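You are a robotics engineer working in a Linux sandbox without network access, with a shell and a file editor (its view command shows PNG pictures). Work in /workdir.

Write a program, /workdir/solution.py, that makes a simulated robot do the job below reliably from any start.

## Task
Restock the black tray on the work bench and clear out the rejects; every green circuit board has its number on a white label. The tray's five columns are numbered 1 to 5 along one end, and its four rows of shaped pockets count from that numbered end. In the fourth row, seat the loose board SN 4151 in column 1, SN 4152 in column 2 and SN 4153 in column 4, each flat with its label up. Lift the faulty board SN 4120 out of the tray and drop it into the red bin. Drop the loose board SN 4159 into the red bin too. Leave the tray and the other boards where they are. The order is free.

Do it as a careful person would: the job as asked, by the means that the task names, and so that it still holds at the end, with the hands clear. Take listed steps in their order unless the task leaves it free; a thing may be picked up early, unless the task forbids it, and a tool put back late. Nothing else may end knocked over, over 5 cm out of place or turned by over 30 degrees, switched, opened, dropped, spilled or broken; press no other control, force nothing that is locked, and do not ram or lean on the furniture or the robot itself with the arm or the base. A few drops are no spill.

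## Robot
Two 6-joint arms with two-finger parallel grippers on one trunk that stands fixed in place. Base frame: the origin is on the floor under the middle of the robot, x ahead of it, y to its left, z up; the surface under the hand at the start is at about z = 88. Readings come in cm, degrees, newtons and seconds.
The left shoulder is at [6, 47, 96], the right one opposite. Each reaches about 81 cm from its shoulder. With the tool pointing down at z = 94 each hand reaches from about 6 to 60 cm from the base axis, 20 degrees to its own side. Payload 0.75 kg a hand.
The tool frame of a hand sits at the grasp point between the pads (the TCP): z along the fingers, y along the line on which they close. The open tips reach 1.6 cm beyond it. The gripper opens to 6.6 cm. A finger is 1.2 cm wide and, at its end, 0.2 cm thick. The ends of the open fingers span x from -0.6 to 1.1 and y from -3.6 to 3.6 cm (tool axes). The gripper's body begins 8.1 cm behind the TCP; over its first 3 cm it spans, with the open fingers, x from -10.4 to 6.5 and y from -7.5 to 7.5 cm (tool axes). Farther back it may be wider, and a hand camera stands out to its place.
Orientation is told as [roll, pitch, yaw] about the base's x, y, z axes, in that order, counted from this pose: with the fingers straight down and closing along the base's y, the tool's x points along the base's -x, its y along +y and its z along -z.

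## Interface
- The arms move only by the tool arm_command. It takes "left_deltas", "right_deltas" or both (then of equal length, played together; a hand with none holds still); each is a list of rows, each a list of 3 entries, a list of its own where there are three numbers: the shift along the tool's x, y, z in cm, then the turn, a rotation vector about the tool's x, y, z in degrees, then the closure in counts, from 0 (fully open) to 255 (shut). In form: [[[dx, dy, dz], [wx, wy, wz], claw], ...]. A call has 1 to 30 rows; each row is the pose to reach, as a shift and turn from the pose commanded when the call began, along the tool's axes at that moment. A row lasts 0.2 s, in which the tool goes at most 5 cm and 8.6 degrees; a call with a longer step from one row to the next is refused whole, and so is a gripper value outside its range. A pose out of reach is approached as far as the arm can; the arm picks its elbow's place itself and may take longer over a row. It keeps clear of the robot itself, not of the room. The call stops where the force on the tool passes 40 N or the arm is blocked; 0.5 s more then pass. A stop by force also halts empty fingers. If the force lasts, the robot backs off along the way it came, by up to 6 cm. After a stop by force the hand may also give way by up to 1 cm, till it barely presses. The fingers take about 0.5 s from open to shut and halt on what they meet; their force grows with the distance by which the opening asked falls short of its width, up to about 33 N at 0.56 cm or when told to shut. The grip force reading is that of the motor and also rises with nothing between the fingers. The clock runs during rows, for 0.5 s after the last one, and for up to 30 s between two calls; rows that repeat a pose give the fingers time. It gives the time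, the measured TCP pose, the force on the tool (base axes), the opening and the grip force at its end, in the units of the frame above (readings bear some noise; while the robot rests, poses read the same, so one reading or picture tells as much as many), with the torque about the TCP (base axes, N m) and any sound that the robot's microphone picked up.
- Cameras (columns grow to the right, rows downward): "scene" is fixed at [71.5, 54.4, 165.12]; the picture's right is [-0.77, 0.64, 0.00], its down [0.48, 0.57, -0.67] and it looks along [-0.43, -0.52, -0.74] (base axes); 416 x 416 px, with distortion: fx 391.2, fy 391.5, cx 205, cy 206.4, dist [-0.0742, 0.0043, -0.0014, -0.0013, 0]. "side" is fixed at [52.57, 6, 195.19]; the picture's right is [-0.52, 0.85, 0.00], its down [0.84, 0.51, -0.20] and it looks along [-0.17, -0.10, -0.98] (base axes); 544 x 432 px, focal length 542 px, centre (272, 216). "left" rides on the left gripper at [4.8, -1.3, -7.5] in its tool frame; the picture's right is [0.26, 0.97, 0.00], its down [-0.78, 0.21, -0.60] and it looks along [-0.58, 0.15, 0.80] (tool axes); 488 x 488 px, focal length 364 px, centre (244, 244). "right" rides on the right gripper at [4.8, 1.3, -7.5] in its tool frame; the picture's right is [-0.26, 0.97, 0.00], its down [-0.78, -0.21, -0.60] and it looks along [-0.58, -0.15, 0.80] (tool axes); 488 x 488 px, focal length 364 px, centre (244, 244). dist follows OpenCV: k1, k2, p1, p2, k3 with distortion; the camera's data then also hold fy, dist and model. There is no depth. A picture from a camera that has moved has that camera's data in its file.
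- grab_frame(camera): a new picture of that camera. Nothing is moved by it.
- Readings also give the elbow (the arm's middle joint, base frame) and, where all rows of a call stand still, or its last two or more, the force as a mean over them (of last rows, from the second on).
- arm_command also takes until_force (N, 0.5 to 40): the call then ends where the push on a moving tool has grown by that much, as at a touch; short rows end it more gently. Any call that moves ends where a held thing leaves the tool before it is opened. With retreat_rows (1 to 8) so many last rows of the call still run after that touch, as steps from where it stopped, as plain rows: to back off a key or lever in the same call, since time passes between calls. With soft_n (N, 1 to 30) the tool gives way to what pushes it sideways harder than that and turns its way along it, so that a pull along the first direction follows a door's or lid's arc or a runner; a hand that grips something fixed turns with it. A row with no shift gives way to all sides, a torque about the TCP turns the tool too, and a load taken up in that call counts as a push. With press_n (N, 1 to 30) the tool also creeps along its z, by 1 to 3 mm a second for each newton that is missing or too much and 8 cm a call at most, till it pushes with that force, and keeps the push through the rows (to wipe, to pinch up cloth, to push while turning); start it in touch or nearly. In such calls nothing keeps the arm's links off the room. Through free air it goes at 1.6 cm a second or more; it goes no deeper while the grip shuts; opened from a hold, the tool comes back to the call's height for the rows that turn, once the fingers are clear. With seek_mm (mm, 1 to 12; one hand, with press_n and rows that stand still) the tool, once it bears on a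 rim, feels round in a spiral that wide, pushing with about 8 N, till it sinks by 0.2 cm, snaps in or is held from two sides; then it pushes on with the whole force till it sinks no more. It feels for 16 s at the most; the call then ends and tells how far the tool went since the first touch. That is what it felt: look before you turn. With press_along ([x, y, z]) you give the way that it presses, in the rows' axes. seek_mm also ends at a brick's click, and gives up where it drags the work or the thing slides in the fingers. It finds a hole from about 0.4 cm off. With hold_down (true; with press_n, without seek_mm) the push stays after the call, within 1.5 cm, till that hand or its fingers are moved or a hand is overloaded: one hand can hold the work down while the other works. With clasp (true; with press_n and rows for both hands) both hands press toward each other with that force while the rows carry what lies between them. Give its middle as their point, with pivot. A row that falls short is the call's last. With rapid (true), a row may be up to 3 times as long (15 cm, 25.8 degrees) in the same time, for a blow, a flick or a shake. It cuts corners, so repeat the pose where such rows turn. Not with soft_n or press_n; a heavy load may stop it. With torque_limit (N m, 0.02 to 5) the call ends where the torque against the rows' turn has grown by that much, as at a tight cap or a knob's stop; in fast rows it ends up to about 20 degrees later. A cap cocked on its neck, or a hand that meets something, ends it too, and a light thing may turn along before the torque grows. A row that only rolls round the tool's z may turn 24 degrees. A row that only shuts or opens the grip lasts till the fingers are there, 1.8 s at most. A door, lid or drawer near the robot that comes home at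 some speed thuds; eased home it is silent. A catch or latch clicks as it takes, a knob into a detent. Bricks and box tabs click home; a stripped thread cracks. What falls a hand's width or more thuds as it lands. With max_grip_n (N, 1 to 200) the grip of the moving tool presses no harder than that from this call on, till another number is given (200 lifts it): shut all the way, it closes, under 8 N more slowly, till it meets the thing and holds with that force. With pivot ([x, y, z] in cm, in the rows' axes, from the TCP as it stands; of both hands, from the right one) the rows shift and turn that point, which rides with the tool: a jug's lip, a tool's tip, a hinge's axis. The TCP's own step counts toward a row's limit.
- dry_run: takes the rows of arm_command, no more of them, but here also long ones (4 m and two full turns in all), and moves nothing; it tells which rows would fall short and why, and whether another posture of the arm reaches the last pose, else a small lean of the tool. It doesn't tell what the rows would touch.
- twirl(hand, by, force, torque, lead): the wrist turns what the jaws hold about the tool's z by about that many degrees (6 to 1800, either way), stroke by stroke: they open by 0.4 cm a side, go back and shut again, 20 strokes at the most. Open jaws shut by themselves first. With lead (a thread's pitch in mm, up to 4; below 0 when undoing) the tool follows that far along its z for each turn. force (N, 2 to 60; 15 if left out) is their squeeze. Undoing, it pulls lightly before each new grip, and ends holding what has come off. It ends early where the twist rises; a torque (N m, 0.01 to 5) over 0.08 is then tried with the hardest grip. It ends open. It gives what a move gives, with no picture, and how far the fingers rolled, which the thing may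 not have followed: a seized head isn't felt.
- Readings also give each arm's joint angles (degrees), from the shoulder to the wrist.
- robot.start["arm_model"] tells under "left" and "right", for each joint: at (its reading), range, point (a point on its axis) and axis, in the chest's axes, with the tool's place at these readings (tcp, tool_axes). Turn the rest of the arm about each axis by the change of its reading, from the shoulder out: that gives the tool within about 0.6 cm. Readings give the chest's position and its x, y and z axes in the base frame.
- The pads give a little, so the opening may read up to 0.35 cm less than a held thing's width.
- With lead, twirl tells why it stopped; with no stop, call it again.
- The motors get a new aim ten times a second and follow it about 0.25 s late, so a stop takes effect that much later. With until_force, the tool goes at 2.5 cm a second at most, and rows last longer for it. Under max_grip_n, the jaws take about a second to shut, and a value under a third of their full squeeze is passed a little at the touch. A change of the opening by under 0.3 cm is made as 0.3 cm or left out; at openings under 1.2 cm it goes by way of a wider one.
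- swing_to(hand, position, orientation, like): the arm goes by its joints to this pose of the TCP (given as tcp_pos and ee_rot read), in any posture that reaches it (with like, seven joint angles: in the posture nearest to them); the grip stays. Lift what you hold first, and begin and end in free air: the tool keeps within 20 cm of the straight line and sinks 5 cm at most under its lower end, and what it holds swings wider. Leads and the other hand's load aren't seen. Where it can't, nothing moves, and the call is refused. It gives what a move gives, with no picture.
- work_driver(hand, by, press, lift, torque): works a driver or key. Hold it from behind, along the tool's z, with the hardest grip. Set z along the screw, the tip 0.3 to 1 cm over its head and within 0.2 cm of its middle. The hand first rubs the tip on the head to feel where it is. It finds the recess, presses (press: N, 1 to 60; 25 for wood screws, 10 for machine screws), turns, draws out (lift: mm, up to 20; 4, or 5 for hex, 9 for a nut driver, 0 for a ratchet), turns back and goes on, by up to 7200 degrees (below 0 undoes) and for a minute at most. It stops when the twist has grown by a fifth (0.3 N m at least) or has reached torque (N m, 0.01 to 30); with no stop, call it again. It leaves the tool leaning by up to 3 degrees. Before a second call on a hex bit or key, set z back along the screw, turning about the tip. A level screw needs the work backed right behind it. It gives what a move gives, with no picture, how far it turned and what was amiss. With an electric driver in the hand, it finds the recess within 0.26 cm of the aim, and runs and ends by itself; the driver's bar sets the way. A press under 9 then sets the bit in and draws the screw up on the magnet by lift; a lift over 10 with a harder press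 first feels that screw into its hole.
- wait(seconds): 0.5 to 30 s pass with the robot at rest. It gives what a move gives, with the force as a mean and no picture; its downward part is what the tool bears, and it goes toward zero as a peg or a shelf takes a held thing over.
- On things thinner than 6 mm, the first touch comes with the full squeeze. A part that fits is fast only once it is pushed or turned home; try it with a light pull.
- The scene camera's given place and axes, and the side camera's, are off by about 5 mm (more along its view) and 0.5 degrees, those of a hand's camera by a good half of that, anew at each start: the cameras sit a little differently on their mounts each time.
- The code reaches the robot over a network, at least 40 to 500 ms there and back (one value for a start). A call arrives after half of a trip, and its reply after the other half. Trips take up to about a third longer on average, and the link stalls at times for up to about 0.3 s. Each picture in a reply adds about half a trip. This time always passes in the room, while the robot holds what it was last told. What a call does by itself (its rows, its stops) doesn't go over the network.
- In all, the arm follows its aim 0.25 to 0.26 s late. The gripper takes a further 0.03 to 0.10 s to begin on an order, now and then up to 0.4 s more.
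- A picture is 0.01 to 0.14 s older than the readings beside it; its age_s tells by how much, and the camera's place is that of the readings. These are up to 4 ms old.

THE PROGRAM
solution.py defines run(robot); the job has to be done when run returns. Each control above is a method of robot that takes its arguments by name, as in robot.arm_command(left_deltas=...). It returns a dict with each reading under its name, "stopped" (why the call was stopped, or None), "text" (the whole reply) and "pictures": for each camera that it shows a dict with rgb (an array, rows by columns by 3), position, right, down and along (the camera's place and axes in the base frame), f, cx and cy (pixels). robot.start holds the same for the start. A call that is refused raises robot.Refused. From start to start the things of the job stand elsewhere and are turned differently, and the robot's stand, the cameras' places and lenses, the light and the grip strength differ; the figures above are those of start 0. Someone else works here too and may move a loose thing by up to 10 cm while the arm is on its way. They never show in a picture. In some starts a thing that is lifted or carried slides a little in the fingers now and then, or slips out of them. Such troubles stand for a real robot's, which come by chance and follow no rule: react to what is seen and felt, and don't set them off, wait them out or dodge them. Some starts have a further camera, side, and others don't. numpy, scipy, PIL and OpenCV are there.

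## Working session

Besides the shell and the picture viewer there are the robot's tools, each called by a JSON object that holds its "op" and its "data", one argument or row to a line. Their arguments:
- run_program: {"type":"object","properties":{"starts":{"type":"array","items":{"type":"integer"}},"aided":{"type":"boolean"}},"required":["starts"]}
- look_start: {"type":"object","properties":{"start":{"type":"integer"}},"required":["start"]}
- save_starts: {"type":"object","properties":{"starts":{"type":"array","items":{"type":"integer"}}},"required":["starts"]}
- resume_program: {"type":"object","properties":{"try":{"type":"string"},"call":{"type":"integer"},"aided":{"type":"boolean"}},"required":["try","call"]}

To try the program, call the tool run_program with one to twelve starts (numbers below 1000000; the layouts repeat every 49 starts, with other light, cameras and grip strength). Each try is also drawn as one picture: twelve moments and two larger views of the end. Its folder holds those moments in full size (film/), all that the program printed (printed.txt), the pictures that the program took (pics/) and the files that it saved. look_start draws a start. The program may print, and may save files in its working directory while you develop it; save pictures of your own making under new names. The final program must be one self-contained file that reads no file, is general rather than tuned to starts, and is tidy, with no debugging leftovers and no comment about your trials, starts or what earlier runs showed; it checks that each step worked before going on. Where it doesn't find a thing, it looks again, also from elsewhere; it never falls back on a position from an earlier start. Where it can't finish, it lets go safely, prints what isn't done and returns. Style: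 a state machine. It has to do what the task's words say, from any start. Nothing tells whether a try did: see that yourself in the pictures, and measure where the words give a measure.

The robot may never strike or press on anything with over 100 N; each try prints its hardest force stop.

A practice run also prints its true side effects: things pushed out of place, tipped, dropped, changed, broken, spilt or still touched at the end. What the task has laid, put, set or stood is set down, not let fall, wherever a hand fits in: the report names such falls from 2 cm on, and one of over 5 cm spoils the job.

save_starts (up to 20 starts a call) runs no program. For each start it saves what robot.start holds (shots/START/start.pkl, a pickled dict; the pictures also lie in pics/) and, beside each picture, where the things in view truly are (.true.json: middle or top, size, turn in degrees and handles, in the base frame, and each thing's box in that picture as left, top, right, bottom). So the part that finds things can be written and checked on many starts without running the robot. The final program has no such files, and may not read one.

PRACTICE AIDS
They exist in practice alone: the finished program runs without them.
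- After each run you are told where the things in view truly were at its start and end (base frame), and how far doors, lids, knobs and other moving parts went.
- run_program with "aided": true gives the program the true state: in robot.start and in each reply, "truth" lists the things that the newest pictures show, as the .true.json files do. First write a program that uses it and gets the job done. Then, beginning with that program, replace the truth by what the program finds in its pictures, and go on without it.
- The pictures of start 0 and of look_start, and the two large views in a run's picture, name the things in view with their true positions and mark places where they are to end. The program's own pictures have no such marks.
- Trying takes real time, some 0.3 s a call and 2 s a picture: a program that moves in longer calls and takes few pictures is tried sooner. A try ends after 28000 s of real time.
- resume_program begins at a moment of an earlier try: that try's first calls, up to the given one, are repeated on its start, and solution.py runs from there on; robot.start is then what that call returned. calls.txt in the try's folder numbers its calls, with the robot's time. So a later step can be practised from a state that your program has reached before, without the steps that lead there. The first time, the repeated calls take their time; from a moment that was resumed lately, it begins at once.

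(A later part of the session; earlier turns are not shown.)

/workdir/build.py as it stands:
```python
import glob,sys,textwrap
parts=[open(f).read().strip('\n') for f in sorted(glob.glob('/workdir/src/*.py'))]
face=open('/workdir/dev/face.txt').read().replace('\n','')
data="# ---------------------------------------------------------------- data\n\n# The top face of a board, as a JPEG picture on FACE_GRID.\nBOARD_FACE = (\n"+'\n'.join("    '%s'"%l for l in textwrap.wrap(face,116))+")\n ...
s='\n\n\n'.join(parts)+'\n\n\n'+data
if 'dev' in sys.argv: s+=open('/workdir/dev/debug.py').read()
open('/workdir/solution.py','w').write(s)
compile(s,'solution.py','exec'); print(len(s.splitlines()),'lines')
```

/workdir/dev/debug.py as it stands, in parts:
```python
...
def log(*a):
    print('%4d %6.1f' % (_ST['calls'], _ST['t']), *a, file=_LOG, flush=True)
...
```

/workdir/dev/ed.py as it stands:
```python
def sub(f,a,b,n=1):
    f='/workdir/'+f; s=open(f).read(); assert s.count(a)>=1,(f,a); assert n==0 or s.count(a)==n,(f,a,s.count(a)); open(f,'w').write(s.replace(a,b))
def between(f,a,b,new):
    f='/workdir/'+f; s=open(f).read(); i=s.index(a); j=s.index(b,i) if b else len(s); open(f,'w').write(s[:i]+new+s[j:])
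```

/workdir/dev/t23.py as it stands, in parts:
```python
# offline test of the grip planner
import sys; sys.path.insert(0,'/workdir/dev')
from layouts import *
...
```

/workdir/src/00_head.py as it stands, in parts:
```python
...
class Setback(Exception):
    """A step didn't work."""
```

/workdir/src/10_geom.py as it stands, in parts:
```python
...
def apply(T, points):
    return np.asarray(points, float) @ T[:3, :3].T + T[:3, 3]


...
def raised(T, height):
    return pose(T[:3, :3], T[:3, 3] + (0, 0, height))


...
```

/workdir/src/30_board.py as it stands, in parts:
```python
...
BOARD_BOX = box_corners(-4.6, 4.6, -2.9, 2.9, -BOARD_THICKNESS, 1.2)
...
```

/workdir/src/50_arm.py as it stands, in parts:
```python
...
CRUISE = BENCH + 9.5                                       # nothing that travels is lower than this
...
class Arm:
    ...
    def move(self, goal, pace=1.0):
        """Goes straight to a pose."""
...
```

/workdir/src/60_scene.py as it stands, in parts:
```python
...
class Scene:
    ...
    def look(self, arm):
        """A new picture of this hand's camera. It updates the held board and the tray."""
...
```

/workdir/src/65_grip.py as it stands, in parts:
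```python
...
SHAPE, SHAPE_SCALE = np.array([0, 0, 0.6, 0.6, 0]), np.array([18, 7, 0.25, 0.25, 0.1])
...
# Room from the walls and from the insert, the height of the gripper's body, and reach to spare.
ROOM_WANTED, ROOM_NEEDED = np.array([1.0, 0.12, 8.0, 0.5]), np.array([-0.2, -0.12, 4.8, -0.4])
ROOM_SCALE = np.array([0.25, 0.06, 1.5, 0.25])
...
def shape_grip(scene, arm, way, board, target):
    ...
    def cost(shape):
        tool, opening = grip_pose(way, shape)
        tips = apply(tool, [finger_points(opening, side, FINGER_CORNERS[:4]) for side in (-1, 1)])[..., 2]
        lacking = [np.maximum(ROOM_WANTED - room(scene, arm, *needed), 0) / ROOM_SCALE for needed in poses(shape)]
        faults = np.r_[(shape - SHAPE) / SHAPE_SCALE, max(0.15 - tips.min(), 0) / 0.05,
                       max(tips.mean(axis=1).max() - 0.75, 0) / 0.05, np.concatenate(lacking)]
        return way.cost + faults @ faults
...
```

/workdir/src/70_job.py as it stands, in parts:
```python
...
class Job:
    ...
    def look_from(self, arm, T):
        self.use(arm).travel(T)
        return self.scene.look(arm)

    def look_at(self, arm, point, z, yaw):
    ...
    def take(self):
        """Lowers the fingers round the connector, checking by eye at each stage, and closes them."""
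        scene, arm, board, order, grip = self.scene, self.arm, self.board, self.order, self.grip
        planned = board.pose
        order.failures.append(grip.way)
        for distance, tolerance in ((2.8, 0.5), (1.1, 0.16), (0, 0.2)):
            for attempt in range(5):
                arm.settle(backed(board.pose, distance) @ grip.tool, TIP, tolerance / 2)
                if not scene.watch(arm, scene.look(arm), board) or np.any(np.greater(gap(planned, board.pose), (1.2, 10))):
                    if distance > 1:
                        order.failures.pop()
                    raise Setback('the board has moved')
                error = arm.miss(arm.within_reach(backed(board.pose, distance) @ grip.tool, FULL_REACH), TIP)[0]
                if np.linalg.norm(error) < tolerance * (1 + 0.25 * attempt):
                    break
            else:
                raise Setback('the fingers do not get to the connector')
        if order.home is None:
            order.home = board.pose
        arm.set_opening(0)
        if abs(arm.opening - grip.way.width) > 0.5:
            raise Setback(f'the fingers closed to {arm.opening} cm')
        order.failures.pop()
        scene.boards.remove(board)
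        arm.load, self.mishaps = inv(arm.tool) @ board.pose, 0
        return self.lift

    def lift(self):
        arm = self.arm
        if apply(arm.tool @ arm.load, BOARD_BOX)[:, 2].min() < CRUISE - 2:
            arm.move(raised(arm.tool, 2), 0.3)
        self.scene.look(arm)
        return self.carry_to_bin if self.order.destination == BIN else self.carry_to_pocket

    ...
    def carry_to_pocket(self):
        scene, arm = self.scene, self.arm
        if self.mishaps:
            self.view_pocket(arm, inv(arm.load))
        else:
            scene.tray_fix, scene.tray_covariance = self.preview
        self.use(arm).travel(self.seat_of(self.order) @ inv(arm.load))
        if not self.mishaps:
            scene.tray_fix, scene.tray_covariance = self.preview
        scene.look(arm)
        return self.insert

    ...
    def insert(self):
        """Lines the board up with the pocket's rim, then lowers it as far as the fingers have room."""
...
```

```bash
cd /workdir && cat > /tmp/e.py <<'EOF'
import sys; sys.path.insert(0,'/workdir/dev')
from ed import *
f='src/70_job.py'
sub(f,'''        if not self.mishaps:
            scene.tray_fix, scene.tray_covariance = self.preview
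        scene.look(arm)
''','''        scene.look(arm)
''')
sub(f,'''        if apply(arm.tool @ arm.load, BOARD_BOX)[:, 2].min() < CRUISE - 2:
            arm.move(raised(arm.tool, 2), 0.3)
''','''        arm.move(raised(arm.tool, 2), 0.3)
''')
sub(f,'''        if order.home is None:
''','''        if board.number != order.number:
            raise Setback('the label reads differently from close by')
        if order.home is None:
''')
f='src/65_grip.py'
sub(f,"faults = np.r_[(shape - SHAPE) / SHAPE_SCALE, max","faults = np.r_[(shape - SHAPE) / SHAPE_SCALE, np.maximum(0.3 - shape[2:4], 0) / 0.07, max")
sub(f,"np.array([1.0, 0.12, 8.0, 0.5])","np.array([1.0, 0.08, 8.0, 0.5])")
EOF
python3 /tmp/e.py; python3 dev/t23.py | cut -c1-3,100- | head -6; python3 build.py dev
```

```text
 0 8 | l -90 c 5.1 l -0 t 12 o2.73 a 0.04 r0.01 w0.7 | l -90 c 5.2 l -0 t 12 o2.75 a 0.05 r0.01 w0.7 | l -90 c 2.2 l  3 t  4 o2.73 a 0.12 r0.04 w3.4 0.4s
 4 3 | l -90 c 1.3 l  5 t  5 o2.96 a 0.01 r0.01 w0.8 | l -90 c 2.2 l -9 t  8 o2.91 a 0.01 r0.01 w0.9 | l -90 c 2.2 l  3 t  4 o2.73 a 0.12 r0.04 w3.4 0.4s
 5  | l -90 c 0.1 l  3 t  1 o2.91 a 0.00 r0.00 w1.0 | l -90 c 7.9 l 13 t 10 o2.66 a 0.04 r0.06 w0.6 | l -90 c 2.2 l  3 t  4 o2.73 a 0.12 r0.04 w3.4 0.4s
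 6 2 | l -90 c 2.6 l-19 t -2 o2.98 a 0.02 r0.01 w1.4 | l -90 c 0.0 l  0 t  0 o2.91 a 0.00 r-0.00 w2.4 | l -90 c 4.7 l -3 t  2 o2.71 a 0.09 r0.12 w3.1 0.4s
10 2 | l -90 c18.8 l-26 t  9 o2.57 a 0.01 r0.12 w0.4 | l -90 c 5.2 l -0 t 12 o2.75 a 0.05 r0.01 w0.7 | l -90 c 4.8 l -5 t -0 o2.55 a 0.19 r-0.00 w2.9 1.5s
13 2 | l -90 c 3.5 l  6 t  7 o2.97 a-0.04 r0.02 w0.6 | l -90 c 3.5 l -7 t 10 o2.84 a 0.00 r0.03 w0.8 | l -90 c 2.2 l  3 t  4 o2.73 a 0.12 r0.04 w3.4 0.4s
1818 lines
```

{"op": "run_program", "data": {
  "starts": [0,6,10,23,36,2,12,15]
}}

```text
start 0: the program ran to its end; ended at 635 s after 290 calls; force stops 0; side effects: none; picture: runs/008_start0/film.png
truly, at the start (base frame, cm): circuit board middle [47.9, -28.1, 88.7], turned 88.0 degrees; bench tray pocket D1 top [32.6, -15.1, 91.1], turned 90.0 degrees; circuit board middle [40.4, -39.2, 88.7], turned 119.0 degrees; bench tray pocket D2 top [32.6, -7.8, 91.2], turned 90.0 degrees; circuit board middle [42.0, 25.6, 88.7], turned 90.0 degrees; bench tray pocket D4 top [32.6, 6.9, 91.3], turned 90.0 degrees; circuit board middle [32.6, 14.3, 92.0], turned 90.0 degrees; rework bin middle [29.5, 30.6, 91.0], turned -90.0 degrees; circuit board middle [42.0, 34.6, 88.7], turned 90.0 degrees; circuit board middle [32.6, -0.4, 91.9], turned 89.0 degrees; circuit board middle [43.9, -7.8, 91.9], turned 90.0 degrees; circuit board middle [43.8, 14.2, 92.0], turned 90.0 degrees; circuit board middle [43.8, 6.9, 92.0], turned 90.0 degrees; bench tray middle [50.0, -0.4, 91.9], turned 90.0 degrees; tester power switch middle [54.7, 26.0, 96.6], turned to 0.0 degrees (shut 0.0, open 90.0); circuit board middle [55.0, 14.2, 92.0], turned 90.0 degrees
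truly, at the end (base frame, cm): circuit board middle [32.5, -15.1, 91.8], turned 90.0 degrees; bench tray pocket D1 top [32.5, -15.2, 91.1], turned 90.0 degrees; circuit board middle [32.6, -7.8, 91.9], turned 90.0 degrees; bench tray pocket D2 top [32.5, -7.8, 91.2], turned 90.0 degrees; circuit board middle [32.6, 6.8, 92.0], turned 90.0 degrees; bench tray pocket D4 top [32.5, 6.9, 91.3], turned 90.0 degrees; circuit board middle [29.8, 31.0, 90.4], turned 179.0 degrees; rework bin middle [29.5, 30.6, 91.0], turned -90.0 degrees; circuit board middle [29.4, 28.8, 89.1], turned 1.0 degrees; white near button middle [29.4, -53.0, 90.4], slid to -0.0 (shut 0.0, open 0.4); drive switch middle [39.5, -53.5, 90.9], turned to 0.0 degrees (shut 0.0, open 90.0); black far button middle [29.4, -58.0, 90.4], slid to -0.0 (shut 0.0, open 0.4); green start button middle [54.5, 44.0, 96.1], slid to -0.0 (shut 0.0, open 0.4); clamp switch middle [39.5, -61.0, 90.9], turned to 0.0 degrees (shut 0.0, open 90.0); tester power switch middle [54.7, 26.0, 96.6], turned to 0.0 degrees (shut 0.0, open 90.0); red stop button middle [30.5, -69.5, 91.8], slid to 0.0 (shut 0.0, open 0.7)
truly, parts that move: tester power switch turns from 0 (shut) to 90 (open) degrees: 0 at the start, 0 to 0 on the way, 0 at the end; green start button slides from 0 (shut) to 4 (open) mm: -0 at the start, -0 to -0 on the way, -0 at the end; white near button slides from 0 (shut) to 4 (open) mm: -0 at the start, -0 to -0 on the way, -0 at the end; drive switch turns from 0 (shut) to 90 (open) degrees: 0 at the start, 0 to 0 on the way, 0 at the end; black far button slides from 0 (shut) to 4 (open) mm: -0 at the start, -0 to -0 on the way, -0 at the end; clamp switch turns from 0 (shut) to 90 (open) degrees: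 0 at the start, 0 to 0 on the way, 0 at the end; red stop button slides from 0 (shut) to 7 (open) mm: 0 at the start, 0 to 0 on the way, 0 at the end
Setback in take: the board has moved
The job is done.
pics 89 calls 290 sim 635 real 814

start 6: the program ran to its end; ended at 575 s after 296 calls; force stops 0; side effects: none; picture: runs/008_start6/film.png
truly, at the start (base frame, cm): circuit board middle [52.2, -28.3, 88.7], turned -93.0 degrees; bench tray pocket D1 top [51.2, -16.7, 91.1], turned 90.0 degrees; circuit board middle [62.2, -38.3, 88.7], turned 98.0 degrees; bench tray pocket D2 top [51.2, -9.4, 91.1], turned 90.0 degrees; circuit board middle [60.6, 24.0, 88.7], turned 90.0 degrees; bench tray pocket D4 top [51.2, 5.3, 91.1], turned 90.0 degrees; circuit board middle [51.2, 12.7, 91.8], turned 90.0 degrees; rework bin middle [44.3, 30.0, 91.0], turned 111.0 degrees; circuit board middle [60.6, 33.0, 88.7], turned 90.0 degrees; red stop button middle [45.5, -64.5, 91.8], slid to 0.0 (shut 0.0, open 0.7); black far button middle [44.4, -53.0, 90.4], slid to -0.0 (shut 0.0, open 0.4); white near button middle [44.4, -48.0, 90.4], slid to -0.0 (shut 0.0, open 0.4); circuit board middle [51.2, -2.0, 91.8], turned 90.0 degrees; clamp switch middle [54.5, -56.0, 90.9], turned to 0.0 degrees (shut 0.0, open 90.0); circuit board middle [62.4, 12.7, 91.8], turned 90.0 degrees; circuit board middle [62.4, 5.3, 91.8], turned 90.0 degrees
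truly, at the end (base frame, cm): circuit board middle [50.9, -16.7, 91.8], turned 90.0 degrees; bench tray pocket D1 top [50.8, -16.7, 91.1], turned 90.0 degrees; circuit board middle [51.0, -9.3, 91.8], turned 90.0 degrees; bench tray pocket D2 top [50.8, -9.4, 91.1], turned 90.0 degrees; circuit board middle [51.1, 5.3, 91.8], turned 90.0 degrees; bench tray pocket D4 top [50.8, 5.3, 91.1], turned 90.0 degrees; circuit board middle [44.8, 28.8, 90.3], turned 22.0 degrees; rework bin middle [44.3, 30.0, 91.0], turned 111.0 degrees; circuit board middle [44.7, 28.6, 89.1], turned 22.0 degrees; white near button middle [44.4, -48.0, 90.4], slid to -0.0 (shut 0.0, open 0.4); black far button middle [44.4, -53.0, 90.4], slid to -0.0 (shut 0.0, open 0.4); drive switch middle [54.5, -48.5, 90.9], turned to 0.0 degrees (shut 0.0, open 90.0); red stop button middle [45.5, -64.5, 91.8], slid to 0.0 (shut 0.0, open 0.7); clamp switch middle [54.5, -56.0, 90.9], turned to 0.0 degrees (shut 0.0, open 90.0); green start button middle [69.5, 49.0, 96.1], slid to -0.0 (shut 0.0, open 0.4); tester power switch middle [69.7, 31.0, 96.6], turned to 0.0 degrees (shut 0.0, open 90.0)
truly, parts that move: red stop button slides from 0 (shut) to 7 (open) mm: 0 at the start, 0 to 0 on the way, 0 at the end; black far button slides from 0 (shut) to 4 (open) mm: -0 at the start, -0 to -0 on the way, -0 at the end; white near button slides from 0 (shut) to 4 (open) mm: -0 at the start, -0 to -0 on the way, -0 at the end; clamp switch turns from 0 (shut) to 90 (open) degrees: 0 at the start, 0 to 0 on the way, 0 at the end; drive switch turns from 0 (shut) to 90 (open) degrees: 0 at the start, 0 to 0 on the way, 0 at the end; green start button slides from 0 (shut) to 4 (open) mm: -0 at the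 start, -0 to -0 on the way, -0 at the end; tester power switch turns from 0 (shut) to 90 (open) degrees: 0 at the start, 0 to 0 on the way, 0 at the end; test probes slides from 0 (shut) to 3 (open) mm: -0 at the start, -0 to -0 on the way, -0 at the end
The job is done.
pics 87 calls 296 sim 575 real 732

start 10: the program ran to its end; ended at 1100 s after 426 calls; force stops 4, the hardest at 40 N; side effects: none; picture: runs/008_start10/film.png
truly, at the start (base frame, cm): circuit board middle [48.6, -41.0, 88.7], turned -91.0 degrees; bench tray pocket D1 top [37.6, -29.9, 91.1], turned 90.0 degrees; circuit board middle [50.8, -49.7, 88.7], turned -85.0 degrees; bench tray pocket D2 top [37.6, -22.6, 91.1], turned 90.0 degrees; circuit board middle [47.0, 10.8, 88.7], turned 90.0 degrees; bench tray pocket D4 top [37.6, -7.9, 91.1], turned 90.0 degrees; circuit board middle [37.6, -0.5, 91.8], turned 90.0 degrees; rework bin middle [34.5, 15.8, 91.0], turned -90.0 degrees; circuit board middle [47.0, 19.8, 88.7], turned 90.0 degrees; circuit board middle [37.6, -15.2, 91.8], turned 90.0 degrees; circuit board middle [48.8, -22.6, 91.8], turned 90.0 degrees; green start button middle [59.5, 39.0, 96.1], slid to -0.0 (shut 0.0, open 0.4); circuit board middle [48.8, -7.8, 91.8], turned 90.0 degrees; circuit board middle [60.0, -29.9, 91.8], turned 89.0 degrees; bench tray middle [55.0, -15.2, 91.7], turned 90.0 degrees; circuit board middle [60.0, -15.2, 91.8], turned 90.0 degrees
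truly, at the end (base frame, cm): circuit board middle [37.5, -29.9, 91.8], turned 90.0 degrees; bench tray pocket D1 top [37.5, -29.9, 91.1], turned 90.0 degrees; circuit board middle [37.6, -22.6, 91.8], turned 90.0 degrees; bench tray pocket D2 top [37.5, -22.6, 91.1], turned 90.0 degrees; circuit board middle [47.0, 10.8, 88.7], turned 90.0 degrees; bench tray pocket D4 top [37.5, -7.9, 91.1], turned 90.0 degrees; circuit board middle [36.7, 18.6, 89.9], turned -178.0 degrees; rework bin middle [34.5, 15.8, 91.0], turned -90.0 degrees; circuit board middle [34.3, 14.1, 89.1], turned 0.0 degrees; white near button middle [34.4, -58.0, 90.4], slid to -0.0 (shut 0.0, open 0.4); drive switch middle [44.5, -58.5, 90.9], turned to 0.0 degrees (shut 0.0, open 90.0); black far button middle [34.4, -63.0, 90.4], slid to -0.0 (shut 0.0, open 0.4); green start button middle [59.5, 39.0, 96.1], slid to -0.0 (shut 0.0, open 0.4); circuit board middle [48.8, -22.6, 91.8], turned 90.0 degrees; circuit board middle [37.5, -15.2, 91.8], turned 89.0 degrees; clamp switch middle [44.5, -66.0, 90.9], turned to 0.0 degrees (shut 0.0, open 90.0)
truly, parts that move: green start button slides from 0 (shut) to 4 (open) mm: -0 at the start, -0 to -0 on the way, -0 at the end; white near button slides from 0 (shut) to 4 (open) mm: -0 at the start, -0 to -0 on the way, -0 at the end; drive switch turns from 0 (shut) to 90 (open) degrees: 0 at the start, 0 to 0 on the way, 0 at the end; black far button slides from 0 (shut) to 4 (open) mm: -0 at the start, -0 to -0 on the way, -0 at the end; clamp switch turns from 0 (shut) to 90 (open) degrees: 0 at the start, 0 to 0 on the way, 0 at the end; red stop button slides from 0 (shut) to 7 (open) mm: 0 at the start, 0 to 0 on the way, 0 at the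 end; tester power switch turns from 0 (shut) to 90 (open) degrees: 0 at the start, 0 to 0 on the way, 0 at the end; red air valve turns from 0 (shut) to 90 (open) degrees: 0 at the start, 0 to 0 on the way, 0 at the end
Setback in take: the board has moved
Setback in take: the right arm was stopped: stopped in row 4 (right hand): the force on the tool passed its limit at 40 N (the readings are from after the stop); the commanded pose is now the measured one
Setback in drop: the right arm was stopped: stopped in row 4 (right hand): the force on the tool passed its limit at 40 N (the readings are from after the stop); the commanded pose is now the measured one
Setback in recover: the right arm was stopped: stopped in row 5 (right hand): the force on the tool passed its limit at 40 N (the readings are from after the stop); the commanded pose is now the measured one
Setback in recover: the right arm was stopped: stopped in row 5 (right hand): the force on the tool passed its limit at 40 N (the readings are from after the stop); the commanded pose is now the measured one
Not done: SN 4153 into row 4, column 4
pics 122 calls 426 sim 1100 real 1371

start 23: the program ran to its end; ended at 525 s after 270 calls; force stops 0; side effects: none; picture: runs/008_start23/film.png
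truly, at the start (base frame, cm): circuit board middle [51.0, -27.8, 88.7], turned 88.0 degrees; bench tray pocket D1 top [37.6, -14.7, 91.1], turned 90.0 degrees; circuit board middle [33.0, -32.2, 88.7], turned 88.0 degrees; bench tray pocket D2 top [37.6, -7.4, 91.2], turned 90.0 degrees; circuit board middle [47.0, 26.0, 88.7], turned 90.0 degrees; bench tray pocket D4 top [37.6, 7.3, 91.3], turned 90.0 degrees; circuit board middle [37.6, 14.6, 92.0], turned 90.0 degrees; rework bin middle [35.0, 37.7, 91.0], turned -89.0 degrees; circuit board middle [47.0, 35.0, 88.7], turned 90.0 degrees; circuit board middle [37.6, 0.0, 91.9], turned 90.0 degrees; circuit board middle [48.8, 14.6, 92.0], turned 90.0 degrees; circuit board middle [48.9, -7.4, 91.9], turned 90.0 degrees; circuit board middle [48.8, 7.3, 92.0], turned 90.0 degrees; tester power switch middle [59.7, 26.0, 96.6], turned to 0.0 degrees (shut 0.0, open 90.0); circuit board middle [60.0, 14.6, 92.0], turned 90.0 degrees; bench tray middle [55.0, -0.1, 91.9], turned 90.0 degrees
truly, at the end (base frame, cm): circuit board middle [37.4, -14.5, 91.8], turned 90.0 degrees; bench tray pocket D1 top [37.3, -14.6, 91.1], turned 90.0 degrees; circuit board middle [37.4, -7.2, 91.9], turned 89.0 degrees; bench tray pocket D2 top [37.3, -7.2, 91.2], turned 90.0 degrees; circuit board middle [37.5, 7.4, 92.0], turned 90.0 degrees; bench tray pocket D4 top [37.4, 7.5, 91.3], turned 90.0 degrees; circuit board middle [34.8, 38.7, 90.2], turned -178.0 degrees; rework bin middle [35.0, 37.7, 91.0], turned -89.0 degrees; circuit board middle [33.7, 37.4, 89.1], turned 179.0 degrees; white near button middle [34.4, -53.0, 90.4], slid to -0.0 (shut 0.0, open 0.4); black far button middle [34.4, -58.0, 90.4], slid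 to -0.0 (shut 0.0, open 0.4); drive switch middle [44.5, -53.5, 90.9], turned to 0.0 degrees (shut 0.0, open 90.0); clamp switch middle [44.5, -61.0, 90.9], turned to 0.0 degrees (shut 0.0, open 90.0); green start button middle [59.5, 44.0, 96.1], slid to -0.0 (shut 0.0, open 0.4); red stop button middle [35.5, -69.5, 91.8], slid to 0.0 (shut 0.0, open 0.7); tester power switch middle [59.7, 26.0, 96.6], turned to 0.0 degrees (shut 0.0, open 90.0)
truly, parts that move: tester power switch turns from 0 (shut) to 90 (open) degrees: 0 at the start, 0 to 0 on the way, 0 at the end; green start button slides from 0 (shut) to 4 (open) mm: -0 at the start, -0 to -0 on the way, -0 at the end; white near button slides from 0 (shut) to 4 (open) mm: -0 at the start, -0 to -0 on the way, -0 at the end; black far button slides from 0 (shut) to 4 (open) mm: -0 at the start, -0 to -0 on the way, -0 at the end; drive switch turns from 0 (shut) to 90 (open) degrees: 0 at the start, 0 to 0 on the way, 0 at the end; clamp switch turns from 0 (shut) to 90 (open) degrees: 0 at the start, 0 to 0 on the way, 0 at the end; red stop button slides from 0 (shut) to 7 (open) mm: 0 at the start, 0 to 0 on the way, 0 at the end
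The job is done.
pics 84 calls 270 sim 525 real 677

start 36: the program ran to its end; ended at 697 s after 334 calls; force stops 0; side effects: none; picture: runs/008_start36/film.png
truly, at the start (base frame, cm): circuit board middle [43.0, -21.6, 88.7], turned 90.0 degrees; bench tray pocket D1 top [32.6, -10.3, 91.1], turned 90.0 degrees; circuit board middle [30.9, -34.2, 88.7], turned -61.0 degrees; bench tray pocket D2 top [32.6, -3.0, 91.2], turned 90.0 degrees; circuit board middle [42.0, 30.4, 88.7], turned 90.0 degrees; bench tray pocket D4 top [32.6, 11.7, 91.3], turned 90.0 degrees; circuit board middle [32.6, 19.1, 92.0], turned 90.0 degrees; rework bin middle [30.0, 38.6, 91.0], turned 90.0 degrees; circuit board middle [42.0, 39.4, 88.7], turned 90.0 degrees; circuit board middle [32.6, 4.4, 91.9], turned 90.0 degrees; circuit board middle [43.9, -3.0, 91.9], turned 90.0 degrees; circuit board middle [43.8, 19.1, 92.0], turned 90.0 degrees; circuit board middle [43.8, 11.7, 92.0], turned 90.0 degrees; bench tray middle [50.0, 4.4, 91.9], turned 90.0 degrees; tester power switch middle [54.7, 31.0, 96.6], turned to 0.0 degrees (shut 0.0, open 90.0); circuit board middle [55.0, -10.3, 91.8], turned 89.0 degrees
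truly, at the end (base frame, cm): circuit board middle [32.8, -10.4, 91.8], turned 90.0 degrees; bench tray pocket D1 top [32.6, -10.3, 91.1], turned 90.0 degrees; circuit board middle [32.6, -3.0, 91.9], turned 90.0 degrees; bench tray pocket D2 top [32.6, -3.0, 91.2], turned 90.0 degrees; circuit board middle [32.6, 11.7, 92.0], turned 90.0 degrees; bench tray pocket D4 top [32.6, 11.7, 91.3], turned 90.0 degrees; circuit board middle [30.1, 39.3, 90.4], turned 177.0 degrees; rework bin middle [30.0, 38.6, 91.0], turned 89.0 degrees; circuit board middle [29.8, 36.9, 89.1], turned 0.0 degrees; white near button middle [29.4, -48.0, 90.4], slid to -0.0 (shut 0.0, open 0.4); drive switch middle [39.5, -48.5, 90.9], turned to 0.0 degrees (shut 0.0, open 90.0); black far button middle [29.4, -53.0, 90.4], slid to -0.0 (shut 0.0, open 0.4); clamp switch middle [39.5, -56.0, 90.9], turned to 0.0 degrees (shut 0.0, open 90.0); green start button middle [54.5, 49.0, 96.1], slid to -0.0 (shut 0.0, open 0.4); tester power switch middle [54.7, 31.0, 96.6], turned to 0.0 degrees (shut 0.0, open 90.0); circuit board middle [43.7, 19.1, 92.0], turned 90.0 degrees
truly, parts that move: tester power switch turns from 0 (shut) to 90 (open) degrees: 0 at the start, 0 to 0 on the way, 0 at the end; green start button slides from 0 (shut) to 4 (open) mm: -0 at the start, -0 to -0 on the way, -0 at the end; white near button slides from 0 (shut) to 4 (open) mm: -0 at the start, -0 to -0 on the way, -0 at the end; drive switch turns from 0 (shut) to 90 (open) degrees: 0 at the start, 0 to 0 on the way, 0 at the end; black far button slides from 0 (shut) to 4 (open) mm: -0 at the start, -0 to -0 on the way, -0 at the end; clamp switch turns from 0 (shut) to 90 (open) degrees: 0 at the start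, 0 to 0 on the way, 0 at the end
Setback in calibrate: the place is out of the left arm's reach
Setback in insert: the board does not go into the pocket
Setback in carry_to_pocket: the right arm was stopped: stopped in row 11 (right hand): the held thing left the tool; the commanded pose is now the measured one
The job is done.
pics 102 calls 334 sim 697 real 884

start 2: the program ran to its end; ended at 681 s after 336 calls; force stops 0; side effects: none; picture: runs/008_start2/film.png
truly, at the start (base frame, cm): circuit board middle [48.3, -38.3, 88.7], turned 59.0 degrees; bench tray pocket D1 top [35.6, -16.7, 91.1], turned 90.0 degrees; circuit board middle [35.7, -37.4, 88.7], turned -85.0 degrees; bench tray pocket D2 top [35.6, -9.4, 91.1], turned 90.0 degrees; circuit board middle [45.0, 24.0, 88.7], turned 90.0 degrees; bench tray pocket D4 top [35.6, 5.3, 91.1], turned 90.0 degrees; circuit board middle [35.6, 12.7, 91.8], turned 90.0 degrees; rework bin middle [32.5, 29.0, 91.0], turned -90.0 degrees; circuit board middle [45.0, 33.0, 88.7], turned 90.0 degrees; circuit board middle [35.6, -2.0, 91.8], turned 90.0 degrees; circuit board middle [46.8, -9.4, 91.8], turned 90.0 degrees; circuit board middle [46.8, 12.7, 91.8], turned 90.0 degrees; circuit board middle [46.8, 5.4, 91.8], turned 90.0 degrees; circuit board middle [58.0, -16.7, 91.8], turned 89.0 degrees; bench tray middle [53.0, -2.0, 91.7], turned 90.0 degrees; circuit board middle [58.0, -2.0, 91.8], turned 90.0 degrees
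truly, at the end (base frame, cm): circuit board middle [35.1, -16.5, 91.8], turned 90.0 degrees; bench tray pocket D1 top [34.9, -16.6, 91.1], turned 90.0 degrees; circuit board middle [35.0, -9.2, 91.8], turned 89.0 degrees; bench tray pocket D2 top [34.9, -9.2, 91.1], turned 90.0 degrees; circuit board middle [35.0, 5.5, 91.8], turned 90.0 degrees; bench tray pocket D4 top [34.9, 5.5, 91.1], turned 90.0 degrees; circuit board middle [32.5, 29.5, 90.5], turned -179.0 degrees; rework bin middle [32.5, 29.0, 91.0], turned -90.0 degrees; circuit board middle [32.8, 27.8, 89.1], turned -2.0 degrees; white near button middle [29.4, -48.0, 90.4], slid to -0.0 (shut 0.0, open 0.4); drive switch middle [39.5, -48.5, 90.9], turned to 0.0 degrees (shut 0.0, open 90.0); black far button middle [29.4, -53.0, 90.4], slid to -0.0 (shut 0.0, open 0.4); clamp switch middle [39.5, -56.0, 90.9], turned to 0.0 degrees (shut 0.0, open 90.0); green start button middle [54.5, 49.0, 96.1], slid to -0.0 (shut 0.0, open 0.4); tester power switch middle [54.7, 31.0, 96.6], turned to 0.0 degrees (shut 0.0, open 90.0); red stop button middle [30.5, -64.5, 91.8], slid to 0.0 (shut 0.0, open 0.7)
truly, parts that move: green start button slides from 0 (shut) to 4 (open) mm: -0 at the start, -0 to -0 on the way, -0 at the end; tester power switch turns from 0 (shut) to 90 (open) degrees: 0 at the start, 0 to 0 on the way, 0 at the end; white near button slides from 0 (shut) to 4 (open) mm: -0 at the start, -0 to -0 on the way, -0 at the end; drive switch turns from 0 (shut) to 90 (open) degrees: 0 at the start, 0 to 0 on the way, 0 at the end; black far button slides from 0 (shut) to 4 (open) mm: -0 at the start, -0 to -0 on the way, -0 at the end; clamp switch turns from 0 (shut) to 90 (open) degrees: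 0 at the start, 0 to 0 on the way, 0 at the end; red stop button slides from 0 (shut) to 7 (open) mm: 0 at the start, 0 to 0 on the way, 0 at the end
Setback in insert: the board does not go into the pocket
The job is done.
pics 96 calls 336 sim 681 real 872

start 12: the program ran to its end; ended at 629 s after 168 calls; force stops 0; side effects: none; picture: runs/008_start12/film.png
truly, at the start (base frame, cm): circuit board middle [40.4, -36.0, 88.7], turned 86.0 degrees; bench tray pocket D1 top [37.6, -23.3, 91.1], turned 90.0 degrees; circuit board middle [38.8, -46.2, 88.7], turned -161.0 degrees; bench tray pocket D2 top [37.6, -16.0, 91.1], turned 90.0 degrees; circuit board middle [47.0, 17.4, 88.7], turned 90.0 degrees; bench tray pocket D4 top [37.6, -1.3, 91.1], turned 90.0 degrees; circuit board middle [37.6, 6.1, 91.8], turned 90.0 degrees; rework bin middle [34.5, 22.4, 91.0], turned -90.0 degrees; circuit board middle [47.0, 26.4, 88.7], turned 90.0 degrees; circuit board middle [37.6, -8.6, 91.8], turned 90.0 degrees; green start button middle [59.5, 39.0, 96.1], slid to -0.0 (shut 0.0, open 0.4); circuit board middle [48.9, -16.0, 91.8], turned 90.0 degrees; circuit board middle [48.8, -1.2, 91.8], turned 90.0 degrees; bench tray middle [55.0, -8.6, 91.7], turned 90.0 degrees; tester power switch middle [59.7, 21.0, 96.6], turned to 0.0 degrees (shut 0.0, open 90.0); circuit board middle [60.0, -23.3, 91.8], turned 89.0 degrees
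truly, at the end (base frame, cm): circuit board middle [40.4, -36.0, 88.7], turned 86.0 degrees; bench tray pocket D1 top [37.6, -23.3, 91.1], turned 90.0 degrees; circuit board middle [38.8, -46.2, 88.7], turned -161.0 degrees; bench tray pocket D2 top [37.6, -16.0, 91.1], turned 90.0 degrees; circuit board middle [47.0, 17.4, 88.7], turned 90.0 degrees; bench tray pocket D4 top [37.6, -1.3, 91.1], turned 90.0 degrees; circuit board middle [37.6, 6.1, 91.8], turned 90.0 degrees; rework bin middle [34.5, 22.4, 91.0], turned -90.0 degrees; circuit board middle [47.0, 26.4, 88.7], turned 90.0 degrees; white near button middle [34.4, -58.0, 90.4], slid to -0.0 (shut 0.0, open 0.4); drive switch middle [44.5, -58.5, 90.9], turned to 0.0 degrees (shut 0.0, open 90.0); black far button middle [34.4, -63.0, 90.4], slid to -0.0 (shut 0.0, open 0.4); green start button middle [59.5, 39.0, 96.1], slid to -0.0 (shut 0.0, open 0.4); clamp switch middle [44.5, -66.0, 90.9], turned to 0.0 degrees (shut 0.0, open 90.0); circuit board middle [48.9, -16.0, 91.8], turned 90.0 degrees; tester power switch middle [59.7, 21.0, 96.6], turned to 0.0 degrees (shut 0.0, open 90.0)
truly, parts that move: green start button slides from 0 (shut) to 4 (open) mm: -0 at the start, -0 to -0 on the way, -0 at the end; tester power switch turns from 0 (shut) to 90 (open) degrees: 0 at the start, 0 to 0 on the way, 0 at the end; white near button slides from 0 (shut) to 4 (open) mm: -0 at the start, -0 to -0 on the way, -0 at the end; drive switch turns from 0 (shut) to 90 (open) degrees: 0 at the start, 0 to 0 on the way, 0 at the end; black far button slides from 0 (shut) to 4 (open) mm: -0 at the start, -0 to -0 on the way, -0 at the end; clamp switch turns from 0 (shut) to 90 (open) degrees: 0 at the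 start, 0 to 0 on the way, 0 at the end
Setback in calibrate: the place is out of the right arm's reach
Setback in calibrate: the place is out of the right arm's reach
Setback in calibrate: the place is out of the right arm's reach
Setback in calibrate: the place is out of the right arm's reach
Setback in calibrate: the place is out of the right arm's reach
Setback in calibrate: the place is out of the right arm's reach
Setback in calibrate: the place is out of the right arm's reach
Setback in calibrate: the place is out of the right arm's reach
Setback in calibrate: the place is out of the right arm's reach
Setback in calibrate: the place is out of the right arm's reach
Setback in calibrate: the place is out of the right arm's reach
Setback in calibrate: the place is out of the right arm's reach
Setback in calibrate: the place is out of the right arm's reach
Setback in calibrate: the place is out of the right arm's reach
Setback in calibrate: the place is out of the right arm's reach
Setback in calibrate: the place is out of the right arm's reach
Setback in calibrate: the place is out of the right arm's reach
Setback in calibrate: the place is out of the right arm's reach
Setback in calibrate: the place is out of the right arm's reach
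Setback in calibrate: the place is out of the right arm's reach
Setback in calibrate: the place is out of the right arm's reach
Setback in calibrate: the place is out of the right arm's reach
Setback in calibrate: the place is out of the right arm's reach
Setback in calibrate: the place is out of the right arm's reach
Setback in calibrate: the place is out of the right arm's reach
Setback in calibrate: the place is out of the right arm's reach
Setback in calibrate: the place is out of the right arm's reach
Setback in calibrate: the place is out of the right arm's reach
Setback in calibrate: the place is out of the right arm's reach
Setback in calibrate: the place is out of the right arm's reach
Not done: SN 4151 into row 4, column 1; SN 4152 into row 4, column 2; SN 4153 into row 4, column 4; SN 4159 into the bin; SN 4120 into the bin
pics 37 calls 168 sim 629 real 698

start 15: the program ran to its end; ended at 561 s after 276 calls; force stops 0; side effects: none; picture: runs/008_start15/film.png
truly, at the start (base frame, cm): circuit board middle [46.5, -38.1, 88.7], turned 16.0 degrees; bench tray pocket D1 top [32.6, -18.9, 91.1], turned 90.0 degrees; circuit board middle [28.2, -39.4, 88.7], turned -165.0 degrees; bench tray pocket D2 top [32.6, -11.6, 91.1], turned 90.0 degrees; circuit board middle [42.0, 21.8, 88.7], turned 90.0 degrees; bench tray pocket D4 top [32.6, 3.1, 91.1], turned 90.0 degrees; circuit board middle [32.6, 10.5, 91.8], turned 90.0 degrees; rework bin middle [29.5, 26.8, 91.0], turned -90.0 degrees; circuit board middle [42.0, 30.8, 88.7], turned 90.0 degrees; circuit board middle [32.6, -4.2, 91.8], turned 90.0 degrees; circuit board middle [43.8, -11.6, 91.8], turned 90.0 degrees; circuit board middle [43.8, 10.5, 91.8], turned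 90.0 degrees; circuit board middle [43.8, 3.2, 91.8], turned 90.0 degrees; bench tray middle [50.0, -4.2, 91.7], turned 90.0 degrees; circuit board middle [55.0, -4.2, 91.8], turned 90.0 degrees; circuit board middle [55.0, 10.5, 91.8], turned 90.0 degrees
truly, at the end (base frame, cm): circuit board middle [32.4, -19.0, 91.8], turned 89.0 degrees; bench tray pocket D1 top [32.3, -18.9, 91.1], turned 90.0 degrees; circuit board middle [32.5, -11.6, 91.8], turned 90.0 degrees; bench tray pocket D2 top [32.4, -11.6, 91.1], turned 90.0 degrees; circuit board middle [32.5, 3.2, 91.8], turned 89.0 degrees; bench tray pocket D4 top [32.4, 3.1, 91.1], turned 90.0 degrees; circuit board middle [29.4, 27.5, 90.4], turned 178.0 degrees; rework bin middle [29.5, 26.8, 91.0], turned -90.0 degrees; circuit board middle [29.4, 25.1, 89.1], turned 1.0 degrees; white near button middle [29.4, -53.0, 90.4], slid to -0.0 (shut 0.0, open 0.4); drive switch middle [39.5, -53.5, 90.9], turned to 0.0 degrees (shut 0.0, open 90.0); black far button middle [29.4, -58.0, 90.4], slid to -0.0 (shut 0.0, open 0.4); green start button middle [54.5, 44.0, 96.1], slid to -0.0 (shut 0.0, open 0.4); clamp switch middle [39.5, -61.0, 90.9], turned to 0.0 degrees (shut 0.0, open 90.0); tester power switch middle [54.7, 26.0, 96.6], turned to 0.0 degrees (shut 0.0, open 90.0); red stop button middle [30.5, -69.5, 91.8], slid to 0.0 (shut 0.0, open 0.7)
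truly, parts that move: green start button slides from 0 (shut) to 4 (open) mm: -0 at the start, -0 to -0 on the way, -0 at the end; tester power switch turns from 0 (shut) to 90 (open) degrees: 0 at the start, 0 to 0 on the way, 0 at the end; white near button slides from 0 (shut) to 4 (open) mm: -0 at the start, -0 to -0 on the way, -0 at the end; drive switch turns from 0 (shut) to 90 (open) degrees: 0 at the start, 0 to 0 on the way, 0 at the end; black far button slides from 0 (shut) to 4 (open) mm: -0 at the start, -0 to -0 on the way, -0 at the end; clamp switch turns from 0 (shut) to 90 (open) degrees: 0 at the start, 0 to 0 on the way, 0 at the end; red stop button slides from 0 (shut) to 7 (open) mm: 0 at the start, 0 to 0 on the way, 0 at the end
The job is done.
pics 90 calls 276 sim 561 real 733
```

```bash
cd /workdir && cat > dev/sb.py <<'EOF'
# python3 dev/sb.py run [before] [after] : log lines round each setback
import sys,glob
b=int(sys.argv[2]) if len(sys.argv)>2 else 8; a=int(sys.argv[3]) if len(sys.argv)>3 else 2
for d in sorted(glob.glob('/workdir/runs/%s*'%sys.argv[1])):
    L=[l.rstrip() for l in open(d+'/log.txt') if '  play' not in l]; last=-1; n=0
    for i,l in enumerate(L):
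        if 'SETBACK' in l and n<int(sys.argv[4] if len(sys.argv)>4 else 4):
            n+=1; print('==',d.split('/')[-1])
            for j in range(max(last+1,i-b),min(len(L),i+a+1)): print(L[j][:5]+L[j][12:190]); last=j
EOF
python3 dev/sb.py 008_start0 10 4; python3 dev/sb.py 008_start2 22 1; python3 dev/sb.py 008_start36 14 1;  python3 dev/sb.py 008_start12 4 0 1
```

```text
== 008_start0
 168     grip ('right', -90, np.float64(0.0), np.float64(2.91), array([ 0.,  0., -0.]), '-90[0. 0. 0.]', array([ 1.37,  4.16,  8.42, 14.29]))
 172   p56 r tcp[ 31.47 -19.33 101.88] op6.56 tray d[ 0.07 -0.01 -0.04] 0.13 sd[0.02 0.01 0.06]
 174   p57 r tcp[ 28.   -16.84  98.94] op6.56 tray d[-0.01  0.02  0.03] 0.22 sd[0.03 0.03 0.07]
 174     green 0.0
 174 APPROACH 4151
 178   p58 r tcp[ 43.14 -29.77  98.97] op2.88
 178     watch True 4151 [ 46.7  -28.73  88.02] rpy[-0.1 -0.  -3. ] d0.09 tip [-0.13  0.06  8.84] -90[1.4 0.5 0. ]
 178 TAKE 4151
 181   p59 r tcp[ 43.12 -29.85  92.7 ] op2.88
 181     watch False 4151 [ 46.7  -28.73  88.02] rpy[-0.1 -0.  -3. ] d0.00 tip [-0.13 -0.05  2.56] -90[ 0.7 -0.8  0.1]
 181 SETBACK take the board has moved
 181 RECOVER 4151
 183 INSPECT 4151
 186   p60 r tcp[ 46.49 -32.48  99.26] op6.56
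 186     watch False 4151 [ 46.7  -28.73  88.02] rpy[-0.1 -0.  -3. ] d0.00 tip [ 3.4  -1.93  9.35] -90[-0.1 20.2 -0.2]
== 008_start2
 187 TAKE 4151
 190   p60 r tcp[ 44.91 -37.77  93.11] op2.87
 190     watch True 4151 [ 48.6  -38.44  88.16] rpy[  0.1   0.2 -31.4] d0.05 tip [-0.11 -0.08  2.83] -90[ 0.2 -0.6 -0.4]
 194   p61 r tcp[ 44.95 -37.74  91.26] op2.87
 194     watch True 4151 [ 48.58 -38.41  88.17] rpy[  0.4  -0.2 -31.1] d0.04 tip [-0.    0.02  1.01] -90[-1.   0.5  0.2]
 198   p62 r tcp[ 44.92 -37.74  90.13] op2.87
 198     watch True 4151 [ 48.58 -38.41  88.15] rpy[  0.3  -0.4 -31.1] d0.02 tip [-0.06 -0.03 -0.1 ] -90[ 0.2 -0.5  0.2]
 199 LIFT 4151
 201   p63 r tcp[ 44.91 -37.78  91.83] op1.58 tip@board[-0.04 -0.04 -0.1 ] r-90[ 0.1 -0.4  0.1]
 201 CARRY_TO_POCKET 4151
 204   p64 r tcp[ 32.18 -18.13  99.8 ] op1.58 tray d[ 0.   -0.   -0.01] 0.07 sd[0.03 0.02 0.07] tip@board[-0.04 -0.03 -0.09] r-90[ 0.2 -0.5  0.2]
 204 INSERT 4151
 206   p65 r tcp[ 32.53 -17.9   96.81] op1.58 tray d[-0.    0.01  0.04] 0.16 sd[0.02 0.02 0.07] tip@board[-0.04 -0.03 -0.09] r-90[ 0.2 -0.6  0.1]
 206     steer h3.20 mean [0.13 0.15 0.18] max [0.14 0.17 0.23]
 213   p66 r tcp[ 32.52 -17.85  95.37] op1.58 tray d[ 0.01 -0.02  0.02] 0.08 sd[0.02 0.02 0.07] tip@board[-0.04 -0.04 -0.1 ] r-90[ 0.1 -0.5  0.1]
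 213     steer h1.80 mean [0.11 0.21 0.14] max [0.12 0.22 0.24]
 215   p67 r tcp[ 32.37 -18.02  95.39] op1.58 tray d[-0.02  0.    0.  ] 0.01 sd[0.02 0.02 0.07] tip@board[-0.04 -0.04 -0.1 ] r-90[ 0.1 -0.5  0.1]
 215     steer h1.80 mean [-0.03 -0.01  0.13] max [0.05 0.04 0.17]
 222   p68 r tcp[ 32.3  -18.21  94.1 ] op1.58 tray d[-0.    0.02  0.  ] 0.03 sd[0.02 0.02 0.07] tip@board[-0.03 -0.1  -0.17] r-90[-0.6 -7.8 -0.1]
 222     steer h0.70 mean [-0.08 -0.07  0.02] max [0.08 0.11 0.58]
 229   p69 r tcp[ 32.22 -17.9   93.89] op1.58 tip@board[-0.04 -0.1  -0.16] r-90[-0.4 -7.9 -0. ]
 229     steer h0.70 mean [-0.03  0.06  0.14] max [0.05 0.12 0.69]
 229 SETBACK insert the board does not go into the pocket
 229 RECOVER 4151
== 008_start36
   0 MAKE_ROOM
   4 CHECK_CAMERAS
   6     mount 1 (array([-0.11, -0.17,  0.06]), array([-0.06,  0.01, -0.35]))
   6   p1 l tcp[ 31.95  42.04 111.  ] op6.60
   8     mount 1 (array([ 0.01,  0.06, -0.06]), array([-0.1 , -0.01,  0.02]))
   8   p2 r tcp[ 31.71 -42.05 111.04] op6.60
   8 LOCATE_TRAY
  10   p3 l tcp[ 32.16   9.77 114.18] op6.60
  10 CALIBRATE
  12   p4 l tcp[ 31.72  16.89 106.41] op6.60 tray d[ 0.49 -0.24  0.2 ] 0.40 sd[0.02 0.01 0.05]
  14   p5 l tcp[ 32.72  16.11 104.41] op6.60 tray d[-0.04 -0.09 -0.07] 0.44 sd[0.02 0.01 0.04]
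  16   p6 l tcp[ 31.55  16.34 102.62] op6.60 tray d[-0.04 -0.01  0.04] 0.32 sd[0.02 0.02 0.04]
  16 SETBACK calibrate the place is out of the left arm's reach
  16 RECOVER
== 008_start36
 168   p52 r tcp[29.81 -4.1  97.17] op1.60 tray d[-0.03  0.01  0.01] 0.03 sd[0.02 0.02 0.05] tip@board[-0.03  0.01  0.38] r-90[0.2 3.5 0. ]
 168     steer h3.20 mean [-0.01 -0.06  0.07] max [0.02 0.08 0.25]
 175   p53 r tcp[30.05 -4.18 96.03] op1.60 tray d[ 0.02 -0.01  0.  ] 0.08 sd[0.02 0.02 0.05] tip@board[-0.03  0.01  0.38] r-90[0.2 3.5 0. ]
 175     steer h1.80 mean [ 0.05 -0.03  0.06] max [0.07 0.07 0.5 ]
 176   p54 r tcp[30.05 -4.18 96.03] op1.60 tray d[0.   0.   0.01] 0.08 sd[0.02 0.02 0.05] tip@board[-0.03  0.    0.37] r-90[0.2 3.5 0. ]
 176     steer h1.80 mean [ 0.05 -0.03  0.06] max [0.08 0.07 0.49]
 177   p55 r tcp[30.05 -4.18 96.03] op1.60 tray d[-0. -0.  0.] 0.04 sd[0.02 0.02 0.04] tip@board[-0.03  0.01  0.38] r-90[0.2 3.5 0. ]
 177     steer h1.80 mean [ 0.05 -0.02  0.06] max [0.08 0.07 0.48]
 178   p56 r tcp[30.05 -4.18 96.03] op1.60 tray d[0. 0. 0.] 0.04 sd[0.02 0.02 0.04] tip@board[-0.03  0.    0.37] r-90[ 0.1  3.4 -0. ]
 178     steer h1.80 mean [ 0.05 -0.02  0.05] max [0.08 0.07 0.48]
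 181   p57 r tcp[30.04 -4.22 94.93] op1.60 tray d[ 0.   -0.01 -0.  ] 0.10 sd[0.02 0.02 0.04] tip@board[-0.03  0.01  0.37] r-90[0.2 3.4 0. ]
 181     steer h0.70 mean [ 0.04 -0.01  0.08] max [0.08 0.08 0.47]
 182   p58 r tcp[30.04 -4.22 94.93] op1.60 tray d[ 0. -0. -0.] 0.09 sd[0.01 0.02 0.04] tip@board[-0.03  0.01  0.37] r-90[0.2 3.4 0. ]
 182     steer h0.70 mean [ 0.04 -0.    0.08] max [0.08 0.08 0.48]
 182 SETBACK insert the board does not go into the pocket
 182 RECOVER 4152
== 008_start36
 212 APPROACH 4151
 215   p70 r tcp[ 40.51 -22.82  99.15] op2.89
 215     watch True 4151 [ 43.69 -21.52  88.05] rpy[-0.8  0.2  0. ] d0.07 tip [ 0.18 -0.13  8.97] -90[0.7 1.6 0. ]
 215 TAKE 4151
 217   p71 r tcp[ 40.42 -22.64  93.07] op2.89
 217     watch True 4151 [ 43.7  -21.46  88.02] rpy[-0.2 -0.2  0.1] d0.07 tip [0.13 0.11 2.96] -90[ 0.6  0.4 -0. ]
 223   p72 r tcp[ 40.31 -22.75  91.21] op2.89
 223     watch True 4151 [ 43.68 -21.46  88.02] rpy[-0.2 -0.1  0.2] d0.02 tip [0.04 0.01 1.09] -90[0.3 0.2 0.3]
 226   p73 r tcp[ 40.32 -22.68  90.15] op2.89
 226     watch True 4151 [ 43.71 -21.44  88.  ] rpy[-0.3 -0.3  0.2] d0.03 tip [-0.02  0.05  0.06] -90[ 1.6 -0.1 -0.1]
 227 LIFT 4151
 229   p74 r tcp[ 40.32 -22.78  91.59] op1.60 tip@board[-0.04  0.03 -0.01] r-90[ 1.2  0.  -0.2]
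 229 CARRY_TO_POCKET 4151
 231 STOPPED stopped in row 11 (right hand): the held thing left the tool; the commanded pose is now the measured one
 231 SETBACK carry_to_pocket the right arm was stopped: stopped in row 11 (right hand): the held thing left the tool; the commanded pose is now the measured one
 231 RECOVER 4151
== 008_start12
  14   p6 l tcp[ 35.55   4.05 101.09] op6.59 tray d[-0.02  0.04  0.02] 0.41 sd[0.02 0.02 0.04]
  16   p7 l tcp[ 40.7    4.04 107.87] op6.59 tray d[-0.09  0.13 -0.17] 0.41 sd[0.02 0.02 0.04]
  19   p8 l tcp[ 32.71   4.17 112.29] op6.59 tray d[0.17 0.02 0.11] 0.79 sd[0.02 0.02 0.05]
  19     cal [-0.    0.14  0.22 -1.96  1.82  1.05] [-0. -0. -0. -0.  0.  0.] 87.94 rms 0.60 [55.02 -7.59 92.36] rpy[ 0.3 -0.2  1. ] [array([-0.21,  0.16,  0.12]), array([ 0.48,  0.02,
  21 SETBACK calibrate the place is out of the right arm's reach
```

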